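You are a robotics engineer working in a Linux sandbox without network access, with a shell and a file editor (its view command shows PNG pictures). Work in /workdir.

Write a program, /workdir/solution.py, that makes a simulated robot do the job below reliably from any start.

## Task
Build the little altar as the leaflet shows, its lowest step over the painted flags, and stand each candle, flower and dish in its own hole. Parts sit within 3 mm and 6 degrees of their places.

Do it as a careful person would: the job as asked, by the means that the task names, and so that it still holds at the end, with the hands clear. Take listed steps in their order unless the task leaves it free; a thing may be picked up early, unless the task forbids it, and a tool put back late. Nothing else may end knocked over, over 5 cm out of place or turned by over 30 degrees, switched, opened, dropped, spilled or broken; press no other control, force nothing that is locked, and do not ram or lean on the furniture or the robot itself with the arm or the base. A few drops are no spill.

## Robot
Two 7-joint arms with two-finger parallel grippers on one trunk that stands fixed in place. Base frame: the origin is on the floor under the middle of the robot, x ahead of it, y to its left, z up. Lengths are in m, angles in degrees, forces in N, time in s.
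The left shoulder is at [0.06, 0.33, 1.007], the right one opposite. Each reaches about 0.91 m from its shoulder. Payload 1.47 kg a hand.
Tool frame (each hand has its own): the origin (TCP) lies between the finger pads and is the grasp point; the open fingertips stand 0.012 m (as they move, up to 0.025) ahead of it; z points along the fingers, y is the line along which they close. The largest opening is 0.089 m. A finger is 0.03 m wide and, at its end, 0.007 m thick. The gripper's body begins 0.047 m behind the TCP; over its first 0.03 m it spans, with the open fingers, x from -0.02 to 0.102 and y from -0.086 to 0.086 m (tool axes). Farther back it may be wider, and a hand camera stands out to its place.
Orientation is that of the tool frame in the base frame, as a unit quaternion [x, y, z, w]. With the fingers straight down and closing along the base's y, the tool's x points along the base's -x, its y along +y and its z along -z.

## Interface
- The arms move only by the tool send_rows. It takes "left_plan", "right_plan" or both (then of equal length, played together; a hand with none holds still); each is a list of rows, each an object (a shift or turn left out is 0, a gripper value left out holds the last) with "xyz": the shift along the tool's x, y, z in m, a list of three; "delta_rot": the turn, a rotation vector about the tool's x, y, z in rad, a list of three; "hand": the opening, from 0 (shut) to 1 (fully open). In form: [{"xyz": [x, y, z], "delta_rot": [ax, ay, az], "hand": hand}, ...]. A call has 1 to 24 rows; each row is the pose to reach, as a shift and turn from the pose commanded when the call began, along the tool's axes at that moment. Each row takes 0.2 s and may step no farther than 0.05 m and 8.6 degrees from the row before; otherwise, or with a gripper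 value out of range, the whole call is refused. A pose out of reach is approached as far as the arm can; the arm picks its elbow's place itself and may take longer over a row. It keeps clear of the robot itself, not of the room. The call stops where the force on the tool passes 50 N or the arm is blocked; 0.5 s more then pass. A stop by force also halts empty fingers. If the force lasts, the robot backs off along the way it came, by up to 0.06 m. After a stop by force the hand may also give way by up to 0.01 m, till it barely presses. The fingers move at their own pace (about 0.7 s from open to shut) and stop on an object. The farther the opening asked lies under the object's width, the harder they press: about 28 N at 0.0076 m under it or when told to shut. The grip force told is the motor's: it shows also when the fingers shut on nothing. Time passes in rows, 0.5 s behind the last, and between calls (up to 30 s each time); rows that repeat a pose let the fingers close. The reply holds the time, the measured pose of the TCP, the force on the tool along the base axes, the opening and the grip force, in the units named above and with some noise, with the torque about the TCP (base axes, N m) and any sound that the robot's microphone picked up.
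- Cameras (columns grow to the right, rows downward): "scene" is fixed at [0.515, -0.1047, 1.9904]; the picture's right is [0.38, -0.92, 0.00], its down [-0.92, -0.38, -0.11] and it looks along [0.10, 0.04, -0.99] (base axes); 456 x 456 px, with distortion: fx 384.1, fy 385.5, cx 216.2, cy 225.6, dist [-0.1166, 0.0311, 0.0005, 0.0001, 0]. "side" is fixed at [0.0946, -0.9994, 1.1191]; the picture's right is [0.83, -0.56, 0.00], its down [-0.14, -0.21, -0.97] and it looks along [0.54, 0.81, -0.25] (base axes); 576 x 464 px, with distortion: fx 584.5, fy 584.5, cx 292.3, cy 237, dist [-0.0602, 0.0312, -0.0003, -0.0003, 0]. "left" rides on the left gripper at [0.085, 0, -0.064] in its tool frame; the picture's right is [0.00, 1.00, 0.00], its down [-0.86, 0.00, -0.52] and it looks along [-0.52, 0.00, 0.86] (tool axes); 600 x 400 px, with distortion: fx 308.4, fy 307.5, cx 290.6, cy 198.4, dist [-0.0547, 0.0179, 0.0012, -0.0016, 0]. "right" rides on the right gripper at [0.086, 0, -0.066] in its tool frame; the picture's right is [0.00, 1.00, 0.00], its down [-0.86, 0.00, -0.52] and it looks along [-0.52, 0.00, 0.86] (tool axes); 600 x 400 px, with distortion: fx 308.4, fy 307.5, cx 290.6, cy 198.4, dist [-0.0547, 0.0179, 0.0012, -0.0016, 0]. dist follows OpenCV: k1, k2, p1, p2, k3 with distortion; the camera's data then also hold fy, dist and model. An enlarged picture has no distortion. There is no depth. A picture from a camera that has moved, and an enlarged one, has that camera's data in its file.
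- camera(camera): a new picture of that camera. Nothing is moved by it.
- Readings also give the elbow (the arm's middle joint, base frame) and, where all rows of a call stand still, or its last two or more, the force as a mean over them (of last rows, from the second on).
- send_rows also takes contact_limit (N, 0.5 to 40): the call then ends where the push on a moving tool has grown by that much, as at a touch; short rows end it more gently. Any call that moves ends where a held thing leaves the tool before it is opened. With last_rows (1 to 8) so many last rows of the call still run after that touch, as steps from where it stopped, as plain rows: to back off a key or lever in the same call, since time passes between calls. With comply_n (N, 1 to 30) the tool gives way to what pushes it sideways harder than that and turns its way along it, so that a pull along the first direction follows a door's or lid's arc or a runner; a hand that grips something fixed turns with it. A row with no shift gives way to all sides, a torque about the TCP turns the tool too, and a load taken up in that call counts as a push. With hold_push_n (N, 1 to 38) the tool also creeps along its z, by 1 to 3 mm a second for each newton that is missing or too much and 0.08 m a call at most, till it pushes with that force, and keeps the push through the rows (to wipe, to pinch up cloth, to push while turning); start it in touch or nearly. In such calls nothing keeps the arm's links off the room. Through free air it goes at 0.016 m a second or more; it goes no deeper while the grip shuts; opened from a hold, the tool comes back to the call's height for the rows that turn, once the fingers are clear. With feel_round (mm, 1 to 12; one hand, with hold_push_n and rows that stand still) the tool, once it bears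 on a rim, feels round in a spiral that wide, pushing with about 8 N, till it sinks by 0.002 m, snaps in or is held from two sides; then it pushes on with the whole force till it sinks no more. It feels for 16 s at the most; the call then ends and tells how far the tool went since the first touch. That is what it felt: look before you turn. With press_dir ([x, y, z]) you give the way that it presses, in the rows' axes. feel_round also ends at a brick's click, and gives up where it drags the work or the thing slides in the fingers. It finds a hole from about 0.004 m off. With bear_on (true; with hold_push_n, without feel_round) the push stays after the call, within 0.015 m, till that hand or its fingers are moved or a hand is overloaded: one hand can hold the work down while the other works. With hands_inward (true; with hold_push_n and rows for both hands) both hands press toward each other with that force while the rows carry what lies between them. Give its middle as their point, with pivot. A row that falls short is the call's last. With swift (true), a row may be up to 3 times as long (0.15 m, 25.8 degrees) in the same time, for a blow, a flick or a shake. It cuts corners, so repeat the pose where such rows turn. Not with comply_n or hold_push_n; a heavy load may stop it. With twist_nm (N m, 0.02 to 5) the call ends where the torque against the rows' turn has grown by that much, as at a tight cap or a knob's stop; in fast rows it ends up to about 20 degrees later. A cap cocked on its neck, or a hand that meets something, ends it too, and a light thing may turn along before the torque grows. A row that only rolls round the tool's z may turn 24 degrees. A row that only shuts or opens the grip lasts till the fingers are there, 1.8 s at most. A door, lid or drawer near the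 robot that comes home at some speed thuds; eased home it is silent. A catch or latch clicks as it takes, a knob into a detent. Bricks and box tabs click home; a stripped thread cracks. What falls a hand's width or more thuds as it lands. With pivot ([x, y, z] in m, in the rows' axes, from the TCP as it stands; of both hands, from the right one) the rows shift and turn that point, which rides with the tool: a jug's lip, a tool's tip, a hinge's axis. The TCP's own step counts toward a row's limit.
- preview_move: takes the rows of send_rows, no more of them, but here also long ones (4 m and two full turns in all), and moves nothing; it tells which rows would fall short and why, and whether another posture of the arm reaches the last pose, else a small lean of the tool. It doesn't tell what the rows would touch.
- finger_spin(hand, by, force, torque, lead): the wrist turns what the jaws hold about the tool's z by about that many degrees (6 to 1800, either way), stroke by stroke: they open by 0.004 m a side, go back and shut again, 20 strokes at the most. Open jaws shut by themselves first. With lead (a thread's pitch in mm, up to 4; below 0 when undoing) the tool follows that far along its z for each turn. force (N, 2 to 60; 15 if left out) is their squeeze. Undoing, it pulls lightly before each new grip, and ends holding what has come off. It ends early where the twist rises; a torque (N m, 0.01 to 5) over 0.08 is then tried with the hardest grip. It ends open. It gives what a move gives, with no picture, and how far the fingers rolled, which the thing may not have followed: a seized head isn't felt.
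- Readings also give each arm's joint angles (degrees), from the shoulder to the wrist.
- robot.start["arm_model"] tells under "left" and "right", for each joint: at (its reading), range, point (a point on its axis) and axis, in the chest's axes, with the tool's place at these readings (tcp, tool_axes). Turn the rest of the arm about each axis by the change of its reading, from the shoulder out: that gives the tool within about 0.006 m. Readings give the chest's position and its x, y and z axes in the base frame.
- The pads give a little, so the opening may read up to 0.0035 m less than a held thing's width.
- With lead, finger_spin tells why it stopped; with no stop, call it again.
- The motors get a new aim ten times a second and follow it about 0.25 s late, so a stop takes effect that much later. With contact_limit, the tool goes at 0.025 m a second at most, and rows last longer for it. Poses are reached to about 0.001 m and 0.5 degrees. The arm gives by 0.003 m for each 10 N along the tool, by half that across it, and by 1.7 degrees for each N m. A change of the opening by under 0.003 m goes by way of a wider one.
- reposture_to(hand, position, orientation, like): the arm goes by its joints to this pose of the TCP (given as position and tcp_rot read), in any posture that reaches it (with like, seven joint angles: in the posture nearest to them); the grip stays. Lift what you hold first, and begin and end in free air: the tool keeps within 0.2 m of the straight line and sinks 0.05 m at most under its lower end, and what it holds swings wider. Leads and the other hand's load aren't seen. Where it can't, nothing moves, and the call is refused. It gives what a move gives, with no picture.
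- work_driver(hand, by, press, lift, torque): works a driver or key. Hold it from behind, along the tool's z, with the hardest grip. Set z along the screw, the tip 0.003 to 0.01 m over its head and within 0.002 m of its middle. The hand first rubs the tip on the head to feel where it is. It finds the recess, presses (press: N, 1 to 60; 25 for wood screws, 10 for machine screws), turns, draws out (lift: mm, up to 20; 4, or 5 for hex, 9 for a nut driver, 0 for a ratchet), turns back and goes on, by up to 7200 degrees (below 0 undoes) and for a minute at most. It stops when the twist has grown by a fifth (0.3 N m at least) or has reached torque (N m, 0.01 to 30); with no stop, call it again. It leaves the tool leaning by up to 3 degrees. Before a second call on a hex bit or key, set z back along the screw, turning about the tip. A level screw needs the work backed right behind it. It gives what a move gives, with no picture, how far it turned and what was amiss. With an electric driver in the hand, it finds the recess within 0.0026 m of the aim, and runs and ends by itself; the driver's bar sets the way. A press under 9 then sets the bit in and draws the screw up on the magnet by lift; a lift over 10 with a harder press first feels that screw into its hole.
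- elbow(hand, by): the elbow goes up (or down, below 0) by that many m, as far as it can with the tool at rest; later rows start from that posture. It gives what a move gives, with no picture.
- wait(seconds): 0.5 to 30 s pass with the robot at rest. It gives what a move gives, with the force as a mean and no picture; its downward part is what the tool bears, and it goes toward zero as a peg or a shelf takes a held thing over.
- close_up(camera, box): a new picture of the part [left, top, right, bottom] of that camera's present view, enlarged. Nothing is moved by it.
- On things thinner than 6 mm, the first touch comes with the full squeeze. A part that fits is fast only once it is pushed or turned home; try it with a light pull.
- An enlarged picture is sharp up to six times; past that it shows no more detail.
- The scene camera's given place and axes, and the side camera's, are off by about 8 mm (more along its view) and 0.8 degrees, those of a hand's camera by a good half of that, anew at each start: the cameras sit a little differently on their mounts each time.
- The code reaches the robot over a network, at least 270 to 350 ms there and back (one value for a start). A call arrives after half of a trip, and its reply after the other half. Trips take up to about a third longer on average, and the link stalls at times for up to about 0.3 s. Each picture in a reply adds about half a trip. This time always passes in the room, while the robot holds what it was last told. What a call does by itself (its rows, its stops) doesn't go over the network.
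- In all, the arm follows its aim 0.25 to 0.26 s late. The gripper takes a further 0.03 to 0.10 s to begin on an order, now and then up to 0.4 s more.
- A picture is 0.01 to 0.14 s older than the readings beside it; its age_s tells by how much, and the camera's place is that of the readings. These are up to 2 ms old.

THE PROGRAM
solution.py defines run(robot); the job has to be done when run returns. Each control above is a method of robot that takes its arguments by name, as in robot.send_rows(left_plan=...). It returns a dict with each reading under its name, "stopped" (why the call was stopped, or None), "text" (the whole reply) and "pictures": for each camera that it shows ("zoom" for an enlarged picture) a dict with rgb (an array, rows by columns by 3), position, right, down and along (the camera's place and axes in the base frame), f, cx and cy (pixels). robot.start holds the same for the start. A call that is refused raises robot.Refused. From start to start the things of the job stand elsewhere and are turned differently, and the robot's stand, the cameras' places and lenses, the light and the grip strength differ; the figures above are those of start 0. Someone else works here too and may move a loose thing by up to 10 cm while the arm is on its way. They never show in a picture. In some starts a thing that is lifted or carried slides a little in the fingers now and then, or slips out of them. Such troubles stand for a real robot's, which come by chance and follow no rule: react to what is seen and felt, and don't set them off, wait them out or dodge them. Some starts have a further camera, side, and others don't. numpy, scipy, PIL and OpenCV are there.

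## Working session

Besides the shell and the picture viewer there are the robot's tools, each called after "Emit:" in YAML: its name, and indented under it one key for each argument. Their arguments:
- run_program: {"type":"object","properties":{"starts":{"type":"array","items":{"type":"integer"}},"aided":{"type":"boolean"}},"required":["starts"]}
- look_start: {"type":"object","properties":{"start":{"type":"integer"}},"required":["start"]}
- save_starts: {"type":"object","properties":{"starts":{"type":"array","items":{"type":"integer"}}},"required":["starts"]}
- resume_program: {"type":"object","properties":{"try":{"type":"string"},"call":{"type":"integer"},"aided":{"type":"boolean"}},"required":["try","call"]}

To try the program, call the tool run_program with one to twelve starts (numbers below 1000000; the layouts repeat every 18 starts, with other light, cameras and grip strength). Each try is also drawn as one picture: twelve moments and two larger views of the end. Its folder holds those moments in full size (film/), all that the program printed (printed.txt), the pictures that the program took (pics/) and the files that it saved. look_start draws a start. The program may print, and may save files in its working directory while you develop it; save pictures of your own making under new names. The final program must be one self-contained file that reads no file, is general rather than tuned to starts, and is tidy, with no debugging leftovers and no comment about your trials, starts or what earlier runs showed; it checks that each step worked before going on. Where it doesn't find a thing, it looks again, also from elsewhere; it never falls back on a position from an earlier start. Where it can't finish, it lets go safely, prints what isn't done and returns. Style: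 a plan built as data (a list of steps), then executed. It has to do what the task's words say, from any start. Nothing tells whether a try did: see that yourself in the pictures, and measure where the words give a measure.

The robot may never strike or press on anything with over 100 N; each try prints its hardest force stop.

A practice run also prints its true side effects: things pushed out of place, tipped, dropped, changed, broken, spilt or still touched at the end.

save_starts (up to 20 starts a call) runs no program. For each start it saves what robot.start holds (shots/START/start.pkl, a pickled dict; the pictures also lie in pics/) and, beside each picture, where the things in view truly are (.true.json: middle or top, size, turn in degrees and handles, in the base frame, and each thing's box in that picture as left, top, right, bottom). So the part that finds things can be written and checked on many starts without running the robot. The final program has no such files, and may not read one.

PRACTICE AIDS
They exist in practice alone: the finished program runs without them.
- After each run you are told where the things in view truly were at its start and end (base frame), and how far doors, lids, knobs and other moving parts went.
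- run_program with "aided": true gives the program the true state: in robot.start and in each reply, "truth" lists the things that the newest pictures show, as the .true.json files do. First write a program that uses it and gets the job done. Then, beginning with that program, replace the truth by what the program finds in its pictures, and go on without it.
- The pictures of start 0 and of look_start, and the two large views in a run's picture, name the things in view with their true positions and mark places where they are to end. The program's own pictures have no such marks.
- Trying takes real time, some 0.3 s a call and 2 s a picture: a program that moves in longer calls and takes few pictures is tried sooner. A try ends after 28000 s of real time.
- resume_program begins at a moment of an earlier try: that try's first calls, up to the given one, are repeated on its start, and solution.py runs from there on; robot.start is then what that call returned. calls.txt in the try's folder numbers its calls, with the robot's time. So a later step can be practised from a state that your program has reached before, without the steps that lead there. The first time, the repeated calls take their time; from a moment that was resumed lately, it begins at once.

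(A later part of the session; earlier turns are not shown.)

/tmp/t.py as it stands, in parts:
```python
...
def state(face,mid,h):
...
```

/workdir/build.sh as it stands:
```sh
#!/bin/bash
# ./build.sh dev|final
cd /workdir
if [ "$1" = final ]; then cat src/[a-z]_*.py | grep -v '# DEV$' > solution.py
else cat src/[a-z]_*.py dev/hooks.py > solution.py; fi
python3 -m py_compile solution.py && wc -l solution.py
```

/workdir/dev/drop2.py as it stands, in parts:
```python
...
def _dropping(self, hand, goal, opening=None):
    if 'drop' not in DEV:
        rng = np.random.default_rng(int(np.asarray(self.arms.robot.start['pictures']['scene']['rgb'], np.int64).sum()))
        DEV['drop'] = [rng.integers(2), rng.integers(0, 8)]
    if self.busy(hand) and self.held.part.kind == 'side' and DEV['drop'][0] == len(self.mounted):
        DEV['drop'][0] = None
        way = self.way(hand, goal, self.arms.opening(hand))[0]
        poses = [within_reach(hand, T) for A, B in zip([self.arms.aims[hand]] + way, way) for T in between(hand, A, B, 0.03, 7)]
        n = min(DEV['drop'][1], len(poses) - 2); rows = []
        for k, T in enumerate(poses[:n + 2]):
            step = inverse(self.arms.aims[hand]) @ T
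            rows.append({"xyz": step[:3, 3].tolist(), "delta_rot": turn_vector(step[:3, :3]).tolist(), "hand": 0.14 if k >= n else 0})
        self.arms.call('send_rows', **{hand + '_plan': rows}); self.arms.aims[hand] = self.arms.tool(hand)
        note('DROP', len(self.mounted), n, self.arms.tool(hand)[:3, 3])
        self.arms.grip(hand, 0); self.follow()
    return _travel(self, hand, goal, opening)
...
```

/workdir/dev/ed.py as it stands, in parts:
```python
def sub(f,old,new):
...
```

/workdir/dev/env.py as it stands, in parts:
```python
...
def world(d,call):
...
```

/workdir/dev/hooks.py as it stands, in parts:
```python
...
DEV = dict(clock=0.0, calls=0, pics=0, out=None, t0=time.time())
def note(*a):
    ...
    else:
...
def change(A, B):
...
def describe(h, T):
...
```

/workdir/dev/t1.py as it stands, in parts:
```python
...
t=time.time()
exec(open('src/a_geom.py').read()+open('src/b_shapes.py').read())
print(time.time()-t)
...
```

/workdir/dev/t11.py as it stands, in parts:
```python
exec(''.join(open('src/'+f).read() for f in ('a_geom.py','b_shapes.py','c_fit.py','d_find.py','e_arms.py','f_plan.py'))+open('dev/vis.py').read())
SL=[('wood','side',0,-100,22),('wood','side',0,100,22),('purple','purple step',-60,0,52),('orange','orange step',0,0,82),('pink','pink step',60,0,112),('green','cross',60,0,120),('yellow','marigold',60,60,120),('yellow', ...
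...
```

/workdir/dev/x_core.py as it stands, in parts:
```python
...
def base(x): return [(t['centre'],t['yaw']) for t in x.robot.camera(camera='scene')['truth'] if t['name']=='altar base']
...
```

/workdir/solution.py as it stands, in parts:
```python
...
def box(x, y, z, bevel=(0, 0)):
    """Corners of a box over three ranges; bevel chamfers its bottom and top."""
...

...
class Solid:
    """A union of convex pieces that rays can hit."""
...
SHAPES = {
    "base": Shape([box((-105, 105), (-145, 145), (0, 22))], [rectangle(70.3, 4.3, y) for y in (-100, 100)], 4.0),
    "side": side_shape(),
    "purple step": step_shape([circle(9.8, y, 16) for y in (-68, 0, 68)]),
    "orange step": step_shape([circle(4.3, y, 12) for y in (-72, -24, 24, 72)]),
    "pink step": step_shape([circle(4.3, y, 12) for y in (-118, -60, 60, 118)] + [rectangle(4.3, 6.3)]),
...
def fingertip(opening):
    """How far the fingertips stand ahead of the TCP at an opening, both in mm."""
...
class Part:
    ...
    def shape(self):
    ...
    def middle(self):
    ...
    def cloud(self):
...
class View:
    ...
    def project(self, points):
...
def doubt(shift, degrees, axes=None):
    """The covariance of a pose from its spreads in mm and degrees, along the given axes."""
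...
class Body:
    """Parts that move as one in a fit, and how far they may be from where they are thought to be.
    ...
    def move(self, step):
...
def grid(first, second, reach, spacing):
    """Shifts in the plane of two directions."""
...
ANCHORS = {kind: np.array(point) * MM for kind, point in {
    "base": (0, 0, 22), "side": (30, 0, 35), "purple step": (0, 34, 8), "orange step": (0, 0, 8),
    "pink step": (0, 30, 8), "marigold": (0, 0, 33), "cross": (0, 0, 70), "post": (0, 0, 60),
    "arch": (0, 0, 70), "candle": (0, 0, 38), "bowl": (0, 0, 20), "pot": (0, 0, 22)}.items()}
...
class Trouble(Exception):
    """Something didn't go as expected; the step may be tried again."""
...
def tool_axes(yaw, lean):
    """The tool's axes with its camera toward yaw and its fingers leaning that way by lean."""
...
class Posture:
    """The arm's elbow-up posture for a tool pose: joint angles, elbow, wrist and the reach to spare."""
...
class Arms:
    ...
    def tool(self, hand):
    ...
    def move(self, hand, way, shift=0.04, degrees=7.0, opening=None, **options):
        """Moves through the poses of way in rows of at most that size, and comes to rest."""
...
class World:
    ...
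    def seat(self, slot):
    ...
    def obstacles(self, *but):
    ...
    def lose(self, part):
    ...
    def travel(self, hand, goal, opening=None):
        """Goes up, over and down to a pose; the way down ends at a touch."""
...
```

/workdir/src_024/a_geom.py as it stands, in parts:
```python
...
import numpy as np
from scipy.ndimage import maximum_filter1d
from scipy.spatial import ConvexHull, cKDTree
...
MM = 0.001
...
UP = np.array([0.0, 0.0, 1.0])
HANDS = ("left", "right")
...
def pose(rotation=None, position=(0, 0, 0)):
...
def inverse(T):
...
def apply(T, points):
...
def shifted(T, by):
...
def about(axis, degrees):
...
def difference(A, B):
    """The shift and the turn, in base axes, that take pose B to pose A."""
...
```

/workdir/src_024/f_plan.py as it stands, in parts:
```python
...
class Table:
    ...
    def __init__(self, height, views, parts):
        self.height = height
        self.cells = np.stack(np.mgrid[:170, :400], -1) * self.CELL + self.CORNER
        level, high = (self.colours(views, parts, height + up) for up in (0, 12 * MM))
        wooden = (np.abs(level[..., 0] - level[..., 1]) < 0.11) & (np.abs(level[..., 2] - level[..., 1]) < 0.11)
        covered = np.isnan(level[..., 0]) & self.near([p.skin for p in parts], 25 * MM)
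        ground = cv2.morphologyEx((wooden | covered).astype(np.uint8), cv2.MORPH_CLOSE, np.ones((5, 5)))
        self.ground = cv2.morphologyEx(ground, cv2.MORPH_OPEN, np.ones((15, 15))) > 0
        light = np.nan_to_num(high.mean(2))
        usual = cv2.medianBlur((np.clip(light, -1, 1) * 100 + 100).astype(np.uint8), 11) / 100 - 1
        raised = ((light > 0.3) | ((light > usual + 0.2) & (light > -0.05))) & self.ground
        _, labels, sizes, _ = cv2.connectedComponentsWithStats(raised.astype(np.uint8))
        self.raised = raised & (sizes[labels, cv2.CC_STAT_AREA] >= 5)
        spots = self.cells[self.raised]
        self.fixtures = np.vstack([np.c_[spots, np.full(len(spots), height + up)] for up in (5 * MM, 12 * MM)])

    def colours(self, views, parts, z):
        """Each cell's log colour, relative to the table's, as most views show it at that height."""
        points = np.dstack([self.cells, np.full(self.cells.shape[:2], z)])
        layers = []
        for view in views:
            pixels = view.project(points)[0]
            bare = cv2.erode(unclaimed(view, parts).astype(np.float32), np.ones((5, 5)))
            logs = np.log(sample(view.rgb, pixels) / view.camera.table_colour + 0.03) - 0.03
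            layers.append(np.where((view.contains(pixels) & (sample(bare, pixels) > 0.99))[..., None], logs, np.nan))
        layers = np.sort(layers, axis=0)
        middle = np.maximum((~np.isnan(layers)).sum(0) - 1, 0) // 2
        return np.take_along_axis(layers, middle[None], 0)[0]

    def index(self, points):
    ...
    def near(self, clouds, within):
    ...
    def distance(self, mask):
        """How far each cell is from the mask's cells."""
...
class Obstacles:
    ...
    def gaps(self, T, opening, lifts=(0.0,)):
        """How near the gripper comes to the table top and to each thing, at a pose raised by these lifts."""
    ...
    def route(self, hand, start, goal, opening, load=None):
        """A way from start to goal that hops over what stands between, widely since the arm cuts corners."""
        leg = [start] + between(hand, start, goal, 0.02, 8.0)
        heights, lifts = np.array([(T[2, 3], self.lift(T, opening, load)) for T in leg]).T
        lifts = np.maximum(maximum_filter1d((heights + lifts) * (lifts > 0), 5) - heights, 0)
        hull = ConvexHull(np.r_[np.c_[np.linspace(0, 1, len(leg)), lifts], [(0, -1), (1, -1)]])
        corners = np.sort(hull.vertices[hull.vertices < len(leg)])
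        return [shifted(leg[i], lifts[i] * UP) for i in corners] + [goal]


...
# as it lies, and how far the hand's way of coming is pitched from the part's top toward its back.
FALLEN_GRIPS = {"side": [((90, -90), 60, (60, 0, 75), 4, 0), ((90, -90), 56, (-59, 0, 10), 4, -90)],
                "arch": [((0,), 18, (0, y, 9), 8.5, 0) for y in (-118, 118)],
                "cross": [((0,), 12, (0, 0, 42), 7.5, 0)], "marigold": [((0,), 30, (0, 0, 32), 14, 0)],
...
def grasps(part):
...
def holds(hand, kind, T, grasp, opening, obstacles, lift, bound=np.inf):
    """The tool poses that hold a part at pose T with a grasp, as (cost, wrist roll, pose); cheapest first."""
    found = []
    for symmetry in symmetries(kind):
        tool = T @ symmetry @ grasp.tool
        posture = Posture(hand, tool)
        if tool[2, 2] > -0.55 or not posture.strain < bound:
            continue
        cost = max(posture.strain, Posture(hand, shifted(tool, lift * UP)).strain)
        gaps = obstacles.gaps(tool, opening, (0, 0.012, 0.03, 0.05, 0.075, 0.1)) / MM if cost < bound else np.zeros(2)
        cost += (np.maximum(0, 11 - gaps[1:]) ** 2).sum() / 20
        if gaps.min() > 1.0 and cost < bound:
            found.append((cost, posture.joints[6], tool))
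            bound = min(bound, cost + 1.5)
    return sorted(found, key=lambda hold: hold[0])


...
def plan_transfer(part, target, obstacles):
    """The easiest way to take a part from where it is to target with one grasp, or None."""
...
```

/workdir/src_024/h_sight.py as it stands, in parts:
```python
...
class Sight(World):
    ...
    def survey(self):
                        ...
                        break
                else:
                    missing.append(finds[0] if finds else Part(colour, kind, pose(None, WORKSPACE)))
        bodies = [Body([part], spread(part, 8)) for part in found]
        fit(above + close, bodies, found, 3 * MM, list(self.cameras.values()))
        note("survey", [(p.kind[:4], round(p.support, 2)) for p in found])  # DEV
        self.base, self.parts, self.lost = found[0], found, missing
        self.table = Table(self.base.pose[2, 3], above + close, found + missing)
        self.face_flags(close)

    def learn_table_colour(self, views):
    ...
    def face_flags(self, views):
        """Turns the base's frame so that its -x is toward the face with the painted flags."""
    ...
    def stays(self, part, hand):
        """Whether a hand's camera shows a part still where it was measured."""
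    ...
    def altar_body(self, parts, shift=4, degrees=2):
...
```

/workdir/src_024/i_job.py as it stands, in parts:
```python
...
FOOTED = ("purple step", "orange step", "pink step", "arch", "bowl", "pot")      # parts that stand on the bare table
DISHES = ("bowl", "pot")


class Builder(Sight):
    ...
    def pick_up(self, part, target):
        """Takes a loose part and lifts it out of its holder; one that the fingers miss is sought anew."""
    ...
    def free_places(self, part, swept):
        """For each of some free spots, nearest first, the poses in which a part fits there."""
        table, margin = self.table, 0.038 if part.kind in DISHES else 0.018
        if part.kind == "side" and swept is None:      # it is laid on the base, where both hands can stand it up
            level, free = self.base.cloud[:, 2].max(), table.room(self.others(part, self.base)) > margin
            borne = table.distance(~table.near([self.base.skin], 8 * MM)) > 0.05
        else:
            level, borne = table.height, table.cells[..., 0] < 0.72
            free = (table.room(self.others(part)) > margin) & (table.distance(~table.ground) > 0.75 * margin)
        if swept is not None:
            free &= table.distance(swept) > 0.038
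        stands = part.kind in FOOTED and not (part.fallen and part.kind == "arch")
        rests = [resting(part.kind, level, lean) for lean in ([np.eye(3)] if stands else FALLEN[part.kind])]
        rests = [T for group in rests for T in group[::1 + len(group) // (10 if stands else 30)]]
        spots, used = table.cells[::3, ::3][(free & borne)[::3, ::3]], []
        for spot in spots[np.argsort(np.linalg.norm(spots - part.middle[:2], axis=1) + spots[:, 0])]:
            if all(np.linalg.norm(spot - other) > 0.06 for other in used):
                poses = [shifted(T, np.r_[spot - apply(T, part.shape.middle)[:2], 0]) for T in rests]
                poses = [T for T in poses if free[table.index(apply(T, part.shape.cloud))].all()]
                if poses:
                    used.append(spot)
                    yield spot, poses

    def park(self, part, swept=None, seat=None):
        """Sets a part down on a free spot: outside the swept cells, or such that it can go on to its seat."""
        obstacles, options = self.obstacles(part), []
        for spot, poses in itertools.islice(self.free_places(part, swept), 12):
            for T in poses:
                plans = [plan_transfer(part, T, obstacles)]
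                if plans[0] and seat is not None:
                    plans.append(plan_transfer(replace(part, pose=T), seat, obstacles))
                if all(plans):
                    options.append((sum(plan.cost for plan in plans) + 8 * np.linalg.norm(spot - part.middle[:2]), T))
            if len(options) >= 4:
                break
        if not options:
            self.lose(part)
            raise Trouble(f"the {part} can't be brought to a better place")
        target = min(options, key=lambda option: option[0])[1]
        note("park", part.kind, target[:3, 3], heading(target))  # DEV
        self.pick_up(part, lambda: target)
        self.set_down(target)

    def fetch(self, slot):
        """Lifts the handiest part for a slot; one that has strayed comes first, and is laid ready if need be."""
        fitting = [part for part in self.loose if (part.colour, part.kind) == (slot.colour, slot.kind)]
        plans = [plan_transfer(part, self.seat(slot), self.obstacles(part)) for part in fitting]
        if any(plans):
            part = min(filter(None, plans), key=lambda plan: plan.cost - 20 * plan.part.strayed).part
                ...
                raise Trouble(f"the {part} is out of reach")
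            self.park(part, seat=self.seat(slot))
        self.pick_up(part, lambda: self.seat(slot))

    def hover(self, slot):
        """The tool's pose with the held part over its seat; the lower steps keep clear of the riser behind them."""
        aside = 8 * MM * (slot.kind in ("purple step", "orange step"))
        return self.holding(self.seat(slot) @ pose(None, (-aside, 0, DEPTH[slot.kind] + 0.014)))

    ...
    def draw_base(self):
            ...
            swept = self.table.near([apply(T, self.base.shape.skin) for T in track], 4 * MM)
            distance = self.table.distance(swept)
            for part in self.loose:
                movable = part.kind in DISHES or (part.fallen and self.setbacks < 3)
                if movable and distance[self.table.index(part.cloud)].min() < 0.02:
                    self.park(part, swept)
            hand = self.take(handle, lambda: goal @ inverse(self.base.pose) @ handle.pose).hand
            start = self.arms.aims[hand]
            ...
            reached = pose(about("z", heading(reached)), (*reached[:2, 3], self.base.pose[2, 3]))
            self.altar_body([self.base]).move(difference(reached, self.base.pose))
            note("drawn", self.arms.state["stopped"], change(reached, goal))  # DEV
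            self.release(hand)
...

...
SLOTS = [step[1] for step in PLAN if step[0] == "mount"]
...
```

```bash
cd /workdir && cat > /tmp/e.py <<'E'
exec(open('/workdir/dev/ed.py').read())
sub('a_geom.py',"from scipy.ndimage import maximum_filter1d","from scipy.ndimage import maximum_filter")
sub('f_plan.py',"maximum_filter1d(","maximum_filter(")
sub('f_plan.py','''        spots = self.cells[self.raised]
        self.fixtures = np.vstack([np.c_[spots, np.full(len(spots), height + up)] for up in (5 * MM, 12 * MM)])
''','''        self.fixtures = np.vstack([self.layer(height + up)[self.raised] for up in (5 * MM, 12 * MM)])

    def layer(self, z):
        return np.dstack([self.cells, np.full(self.cells.shape[:2], z)])

    def add_rack(self, sides):
        """Marks the rack in which these sides stand, since it has much the table's colour."""
        rack = Solid([np.vstack([apply(side.pose, box((-80, 80), (-17, 17), (-20, 0)) * MM) for side in sides]) / MM])
        inside = rack.distance(self.layer(rack.middle[2]).reshape(-1, 3)).reshape(self.raised.shape) < 2 * MM
        self.raised |= inside
        self.fixtures = np.vstack([self.fixtures] + [self.layer(self.height + up * MM)[inside] for up in (6, 13, 20)])
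''')
sub('f_plan.py','''        points = np.dstack([self.cells, np.full(self.cells.shape[:2], z)])
        layers = []
        for view in views:
            pixels = view.project(points)[0]
''','''        layers = []
        for view in views:
            pixels = view.project(self.layer(z))[0]
''')
sub('f_plan.py','''FALLEN_GRIPS = {"side": [((90, -90), 60, (60, 0, 75), 4, 0), ((90, -90), 56, (-59, 0, 10), 4, -90)],
''','''FALLEN_GRIPS = {"side": [((90, -90), 60, (60, 0, 78), 4, pitch) for pitch in (0, 180)]
                + [((90, -90), 56, (-59, 0, 10), 4, pitch) for pitch in (-90, 90)],
''')
sub('f_plan.py','''        posture = Posture(hand, tool)
        if tool[2, 2] > -0.55 or not posture.strain < bound:
            continue
''','''        if tool[2, 2] > -0.55 or not (posture := Posture(hand, tool)).strain < bound:
            continue
''')
open('/workdir/src/f_plan.py','a').write('''

def plan_slide(part, table, obstacles):
    """How to slide a board, past nothing higher, to where it is easiest to take: (hand, tool pose, shift) or None."""
    tops, inland = np.full(table.raised.shape, table.height), table.distance(~table.ground) > 0.04
    np.maximum.at(tops, table.index(obstacles.points), obstacles.points[:, 2])
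    tops, skin, tried = maximum_filter(tops, 3), part.skin, grasps(part)
    options = []
    for shift in grid(*np.eye(3)[:2], 0.1, 0.025):
        rubbing = [(tops[table.index(skin + share * shift)] > skin[:, 2] + 5 * MM).sum() for share in np.arange(9) / 8]
        if shift.any() and max(rubbing) == rubbing[0] and inland[table.index(part.middle + shift)]:
            ways = sum(bool(holds(hand, part.kind, shifted(part.pose, shift), grasp, grasp.wide, obstacles, 0.04))
                       for grasp, hand in itertools.product(tried[::len(tried) // 40], HANDS))
            options.append((np.sqrt(ways) - 10 * np.linalg.norm(shift), shift))
    spot = apply(part.pose, ANCHORS[part.kind]) + 4 * MM * part.fallen * UP
    for _, shift in sorted(options, key=lambda option: -option[0])[:8]:
        presses = []
        for hand, yaw, lean in itertools.product(HANDS, range(-90, 91, 15), range(10, 55, 7)):
            T = pose(tool_axes(yaw, lean), spot - tool_axes(yaw, lean) @ [-0.015, 0, fingertip(0) * MM])
            strain = max(Posture(hand, shifted(T, step)).strain for step in (0.04 * UP, -5 * MM * UP, shift))
            if strain < 6 and min(obstacles.gaps(shifted(T, k / 4 * shift), 0).min() for k in range(5)) > 3 * MM:
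                presses.append((strain + lean / 20, hand, T))
        if presses:
            return *min(presses, key=lambda press: press[0])[1:], shift
    return None
''')
sub('h_sight.py','''        self.face_flags(close)
''','''        if sides := [part for part in found if part.kind == "side"]:
            self.table.add_rack(sides)
        self.face_flags(close)
''')
sub('i_job.py','''DISHES = ("bowl", "pot")
''','''DISHES = ("bowl", "pot")
BOARDS = ("side", "purple step", "orange step", "pink step")
''')
sub('i_job.py','''        if part.kind == "side" and swept is None:      # it is laid''','''        if part.kind == "side":        # it is laid''')
sub('i_job.py','''    def park(self, part, swept=None, seat=None):
''','''    def slide(self, part):
        """Presses on a board that lies where it can't be taken, and slides it into the open."""
        plan = plan_slide(part, self.table, self.obstacles(part))
        if plan:
            hand, press, shift = plan
            note("slide", part.kind, hand, describe(hand, press), shift)  # DEV
            self.travel(hand, shifted(press, 0.02 * UP), 0)
            if self.stays(part, hand) and self.arms.move(hand, [shifted(press, -0.01 * UP)], 2 * MM, contact_limit=4):
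                aim = self.arms.aims[hand]
                self.arms.move(hand, [shifted(aim, shift)], 7 * MM, hold_push_n=7, press_dir=(-aim[2, :3]).tolist())
                note("slid", change(aim, press), change(self.arms.tool(hand), aim), self.arms.state[hand + "_contact_force"], self.arms.state["stopped"])  # DEV
                part.pose = shifted(part.pose, (self.arms.tool(hand) - aim)[:3, 3])
            self.move(hand, [shifted(self.arms.aims[hand], 0.04 * UP)], 8 * MM)

    def park(self, part, swept=None, seat=None):
''')
sub('i_job.py','''        if not options:
            self.lose(part)
            raise Trouble(f"the {part} can't be brought to a better place")
''','''        if not options:
            if part.kind in BOARDS:
                self.slide(part)
            self.lose(part)
            raise Trouble(f"the {part} couldn't be lifted from where it lay")
''')
sub('i_job.py','''            self.park(part, seat=self.seat(slot))
        self.pick_up(part, lambda: self.seat(slot))
''','''            self.park(part, seat=self.seat(slot))
        room = apply(self.seat(slot), part.shape.skin)
        for other in self.loose:
            if other.strayed and other is not part and cKDTree(other.skin).query(room)[0].min() < 8 * MM:
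                self.park(other, self.table.near([room], 0))
        self.pick_up(part, lambda: self.seat(slot))
''')
sub('i_job.py','''        """Lifts the handiest part for a slot; one that has strayed comes first, and is laid ready if need be."""''',
'''        """Clears a slot and lifts the handiest part for it; a strayed one comes first, laid ready if need be."""''')
sub('i_job.py','''            distance = self.table.distance(swept)
            for part in self.loose:
                movable = part.kind in DISHES or (part.fallen and self.setbacks < 3)
                if movable and distance[self.table.index(part.cloud)].min() < 0.02:
                    self.park(part, swept)
''','''            ahead = swept & ~self.table.near([self.base.skin], 12 * MM)
            for part in self.loose:
                low = self.table.index(part.cloud[part.cloud[:, 2] < self.table.height + 0.018])
                if part.kind in DISHES and (self.table.distance(swept)[low] < 0.02).any():
                    self.park(part, swept)
                elif part.fallen and self.setbacks < 4 and ahead[low].any():
                    self.park(part, ahead if part.kind == "side" else swept)
            riders = [part for part in self.loose if self.table.near([self.base.skin], 6 * MM)[self.table.index(part.middle)]]
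''')
sub('i_job.py','''            self.altar_body([self.base]).move(difference(reached, self.base.pose))
''','''            Body([self.base], doubt(1, 1), self.altar + riders).move(difference(reached, self.base.pose))
''')
E
python3 /tmp/e.py && ./build.sh dev && cp final_024.py solution.py && cat > /tmp/t2.py <<'E'
exec(open('/tmp/t.py').read().split("if __name__")[0])
import sys
def base_state(drawn):
    B=world('runs/016_start132',46); sides=sorted([p for p in B.parts if p.kind=='side'],key=lambda p:-p.pose[1,3]); B.table.add_rack(sides)
    if drawn:
        sides[1].pose=B.seat(SLOTS[0]); B.mounted[SLOTS[0]]=sides[1]
        B.parts=[p for p in B.parts+B.lost if p.kind not in DISHES]; B.lost=[]
        B.altar_body([B.base]).move(difference(B.base_goal,B.base.pose))
    return B,sides[0]
def lay(part,face,mid,h):
    R=about('z',h)@about('x',face); part.pose=pose(R,np.array(mid)-R@SHAPES['side'].middle); part.sunk=False; part.strayed=True
class Yes(Exception): pass
def outcome(B,part,slot,swept=None):
    ob=B.obstacles(part)
    if swept is None and plan_transfer(part,B.seat(slot),ob): return 'direct'
    def pick(part,target):
        p=plan_transfer(part,target(),ob); raise Yes('park %s %d c%.0f'%(p.hand,round(p.grasp.width/MM),p.cost))
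    def slide(part):
        p=plan_slide(part,B.table,ob)
        if not p: raise Yes('STUCK')
        part.pose=shifted(part.pose,p[2]); raise Yes('slide %s %s'%(p[2][:2],describe(p[0],p[1])))
    B.pick_up=pick; B.slide=slide
    try: B.park(part,swept,None if swept is not None else B.seat(slot))
    except Yes as e: return str(e)
if __name__=='__main__':
    rng=np.random.default_rng(int(sys.argv[1])); B,part=base_state(True); n=0
    tree=B.obstacles(part).tree
    while n<int(sys.argv[2]):
        face,mid,h=rng.choice([90,-90]),[rng.uniform(.72,.92),rng.uniform(-.45,.1),B.table.height+.004],rng.uniform(-180,180)
        lay(part,face,mid,h)
        if tree.query(part.skin)[0].min()<.004 or B.base.shape.distance(apply(inverse(B.base.pose),part.skin)).min()<0: continue
        n+=1; t=time.time(); out=[outcome(B,part,SLOTS[1])]
        while out[-1].startswith('slide') and len(out)<3: out.append(outcome(B,part,SLOTS[1]))
        print(face,np.round(mid[:2],3),round(h),out,'%.0fs'%(time.time()-t),flush=True)
E
(OMP_NUM_THREADS=1 timeout 560 python3 /tmp/t2.py 1 20 > /tmp/o1.txt 2>&1 &) ; OMP_NUM_THREADS=1 timeout 560 python3 /tmp/t2.py 2 20 > /tmp/o2.txt 2>&1; sleep 5; cat /tmp/o1.txt /tmp/o2.txt
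```

```text
2055 solution.py
[0 p0 0s c17] park side [ 0.58 -0.08  0.77] -180.0
90 [ 0.86 -0.15] -80 ['slide [0.   0.03] <0.872 -0.183 0.778 yaw30 lean38 sp21 q[ 31  25 -47]>', 'park right 60 c8'] 17s
[0 p0 0s c25] park side [ 0.53 -0.04  0.77] 124.22535211267608
90 [ 0.84 -0.02] 41 ['park right 56 c9'] 8s
[0 p0 0s c37] park side [0.57 0.01 0.77] -180.0
-90 [ 0.82 -0.04] -127 ['park right 60 c9'] 12s
[0 p0 0s c52] park side [0.57 0.02 0.77] -180.0
-90 [ 0.86 -0.02] -111 ['slide [-0.03  0.  ] <0.837 -0.043 0.778 yaw0 lean38 sp17 q[-31  26  46]>', 'park right 60 c9'] 15s
-90 [ 0.85 -0.01] 167 ['direct'] 0s
[0 p0 0s c55] park side [0.59 0.08 0.77] -27.887323943661954
90 [0.89 0.04] 58 ['park right 56 c10'] 4s
[0 p0 0s c80] park side [0.61 0.02 0.77] 78.59154929577466
-90 [ 0.86 -0.09] -25 ['park right 56 c10'] 25s
[0 p0 0s c96] park side [ 0.58 -0.08  0.77] -180.0
90 [ 0.89 -0.1 ] 112 ['slide [-0.08 -0.03] <0.870 -0.076 0.777 yaw0 lean45 sp9 q[-38  21  53]>', 'park right 60 c9'] 17s
[0 p0 0s c113] park side [0.57 0.01 0.77] -180.0
-90 [ 0.87 -0.07] -134 ['slide [-0.03 -0.03] <0.848 -0.084 0.778 yaw15 lean31 sp13 q[-3 31  4]>', 'park right 60 c11'] 17s
[0 p0 0s c120] park side [0.56 0.05 0.77] -164.7887323943662
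-90 [0.84 0.01] 82 ['park left 60 c10'] 7s
[0 p0 0s c139] park side [0.61 0.02 0.77] 78.59154929577466
-90 [ 0.88 -0.03] 35 ['park right 56 c10'] 19s
[0 p0 0s c147] park side [ 0.57 -0.06  0.77] -180.0
90 [ 0.82 -0.02] -74 ['park right 60 c10'] 7s
[0 p0 0s c164] park side [ 0.61 -0.02  0.77] 78.59154929577466
-90 [ 0.84 -0.07] 8 ['park right 56 c8'] 18s
-90 [ 0.9  -0.44] -71 ['slide [ 0.   -0.03] <0.899 -0.471 0.777 yaw0 lean45 sp13 q[ 26  14 -36]>', 'slide [ 0.   -0.03] <0.899 -0.494 0.777 yaw-15 lean45 sp12 q[-12  13  15]>', 'slide [0.   0.03] <0.899 -0.519 0.777 yaw-15 lean45 sp8 q[-6 15  8]>'] 18s
-90 [ 0.87 -0.43] -19 ['slide [-0.03  0.  ] <0.895 -0.450 0.778 yaw0 lean38 sp10 q[ 13  24 -19]>', 'slide [0.   0.03] <0.874 -0.450 0.778 yaw-15 lean31 sp15 q[-7 30 12]>', 'slide [-0.03  0.  ] <0.874 -0.425 0.778 yaw0 lean31 sp19 q[  8  29 -13]>'] 33s
[0 p0 0s c223] park side [ 0.58 -0.    0.77] -180.0
-90 [ 0.85 -0.14] -123 ['park right 60 c11'] 8s
-90 [ 0.88 -0.08] 124 ['direct'] 0s
90 [ 0.85 -0.12] -168 ['slide [0.   0.05] <0.822 -0.128 0.778 yaw30 lean31 sp45 q[ 20  24 -33]>', 'direct'] 8s
[0 p0 0s c236] park side [0.59 0.08 0.77] -27.887323943661954
90 [0.81 0.04] -66 ['park right 60 c8'] 5s
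90 [ 0.85 -0.07] -121 ['direct'] 0s
90 [ 0.84 -0.05] -112 ['direct'] 0s
[0 p0 0s c25] park side [0.58 0.02 0.77] 169.85915492957747
-90 [0.85 0.08] 66 ['slide [-0.05 -0.1 ] <0.860 0.107 0.778 yaw0 lean38 sp19 q[-26  23  38]>', 'park left 60 c7'] 24s
[0 p0 0s c33] park side [ 0.54 -0.01  0.77] 139.43661971830988
90 [0.86 0.02] 52 ['park right 56 c9'] 8s
[0 p0 0s c42] park side [ 0.58 -0.08  0.77] -180.0
90 [ 0.82 -0.12] 130 ['park right 60 c8'] 10s
[0 p0 0s c50] park side [ 0.63 -0.11  0.77] 169.85915492957747
90 [ 0.82 -0.07] -58 ['park right 60 c13'] 8s
[0 p0 0s c77] park side [ 0.58 -0.    0.77] -180.0
-90 [ 0.86 -0.2 ] 143 ['slide [0.  0.1] <0.839 -0.177 0.778 yaw15 lean31 sp44 q[ 6 22 -9]>', 'park right 60 c13'] 27s
-90 [ 0.84 -0.17] 167 ['slide [ 0.   -0.03] <0.819 -0.160 0.778 yaw0 lean24 sp38 q[-10  33  21]>', 'direct'] 29s
[0 p0 0s c129] park side [ 0.58 -0.    0.77] -180.0
-90 [ 0.86 -0.14] -165 ['slide [-0.03  0.  ] <0.831 -0.147 0.778 yaw15 lean24 sp25 q[ 1 35 -3]>', 'slide [ 0.   -0.03] <0.806 -0.148 0.778 yaw0 lean24 sp47 q[-11  31  23]>', 'park right 56 c12'] 23s
90 [0.85 0.05] 132 ['slide [-0.03  0.  ] <0.830 0.066 0.778 yaw-30 lean31 sp22 q[ 13  29 -22]>', 'slide [ 0.   -0.03] <0.805 0.066 0.778 yaw-45 lean31 sp35 q[ 28  31 -49]>', 'slide [ 0.   -0.03] <0.805 0.041 0.778 yaw-30 lean31 sp38 q[ 12  24 -19]>'] 24s
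[0 p0 0s c172] park side [ 0.56 -0.08  0.77] 154.64788732394368
90 [ 0.88 -0.42] 172 ['slide [-0.05  0.  ] <0.852 -0.422 0.778 yaw0 lean24 sp20 q[  5  37 -10]>', 'park right 56 c13'] 19s
-90 [ 0.9  -0.14] 77 ['STUCK'] 9s
[0 p0 0s c204] park side [ 0.59 -0.07  0.77] 32.95774647887325
-90 [ 0.84 -0.07] 141 ['slide [ 0.03 -0.03] <0.825 -0.046 0.778 yaw15 lean31 sp22 q[-6 28 11]>', 'park right 60 c8'] 23s
90 [ 0.91 -0.06] 86 ['STUCK'] 8s
[0 p0 0s c238] park side [ 0.61 -0.02  0.77] -88.73239436619718
90 [ 0.82 -0.08] -2 ['park left 56 c9'] 26s
90 [ 0.9  -0.04] 138 ['STUCK'] 9s
[0 p0 0s c253] park side [ 0.58 -0.08  0.77] -180.0
90 [ 0.88 -0.11] -78 ['park right 60 c9'] 6s
-90 [0.84 0.09] 167 ['slide [ 0.   -0.03] <0.815 0.105 0.778 yaw-15 lean24 sp30 q[-1 34  3]>', 'slide [ 0.03 -0.1 ] <0.808 0.083 0.778 yaw-30 lean38 sp57 q[ 30  13 -47]>', 'direct'] 18s
[0 p0 0s c291] park side [ 0.58 -0.08  0.77] -180.0
90 [ 0.87 -0.12] 150 ['slide [-0.03 -0.03] <0.835 -0.110 0.778 yaw60 lean38 sp9 q[ 41  46 -75]>', 'park right 60 c9'] 20s
[0 p0 0s c320] park side [ 0.58 -0.09  0.77] 17.74647887323945
-90 [ 0.83 -0.1 ] -5 ['slide [0.   0.05] <0.857 -0.112 0.778 yaw30 lean38 sp23 q[ 26  22 -38]>', 'park right 56 c9'] 30s
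[0 p0 0s c337] park side [ 0.58 -0.08  0.77] -180.0
90 [ 0.86 -0.04] 137 ['slide [-0.03 -0.08] <0.831 -0.022 0.778 yaw30 lean31 sp7 q[  8  34 -15]>', 'park right 60 c8'] 17s
```

```bash
cd /workdir && python3 - <<'E'
s=open('dev/drop2.py').read()
s=s.replace("DEV['drop'] = [rng.integers(2), rng.integers(0, 8)]","DEV['drop'] = [int(rng.random() < 0.55), rng.random(), rng.uniform(-0.012, 0.012, 3) * [1, 1, 0]]")
s=s.replace("n = min(DEV['drop'][1], len(poses) - 2); rows = []","n = int(DEV['drop'][1] * min(len(poses) - 1, 17)); rows = []; poses = [shifted(T, DEV['drop'][2] * min(1, (k + 1) / 2)) for k, T in enumerate(poses)]")
s=s.replace("note('DROP', len(self.mounted), n,","note('DROP', len(self.mounted), n, len(poses),")
open('dev/drop2.py','w').write(s)
E
./build.sh dev && cat dev/drop2.py >> solution.py
```

```text
2055 solution.py
```

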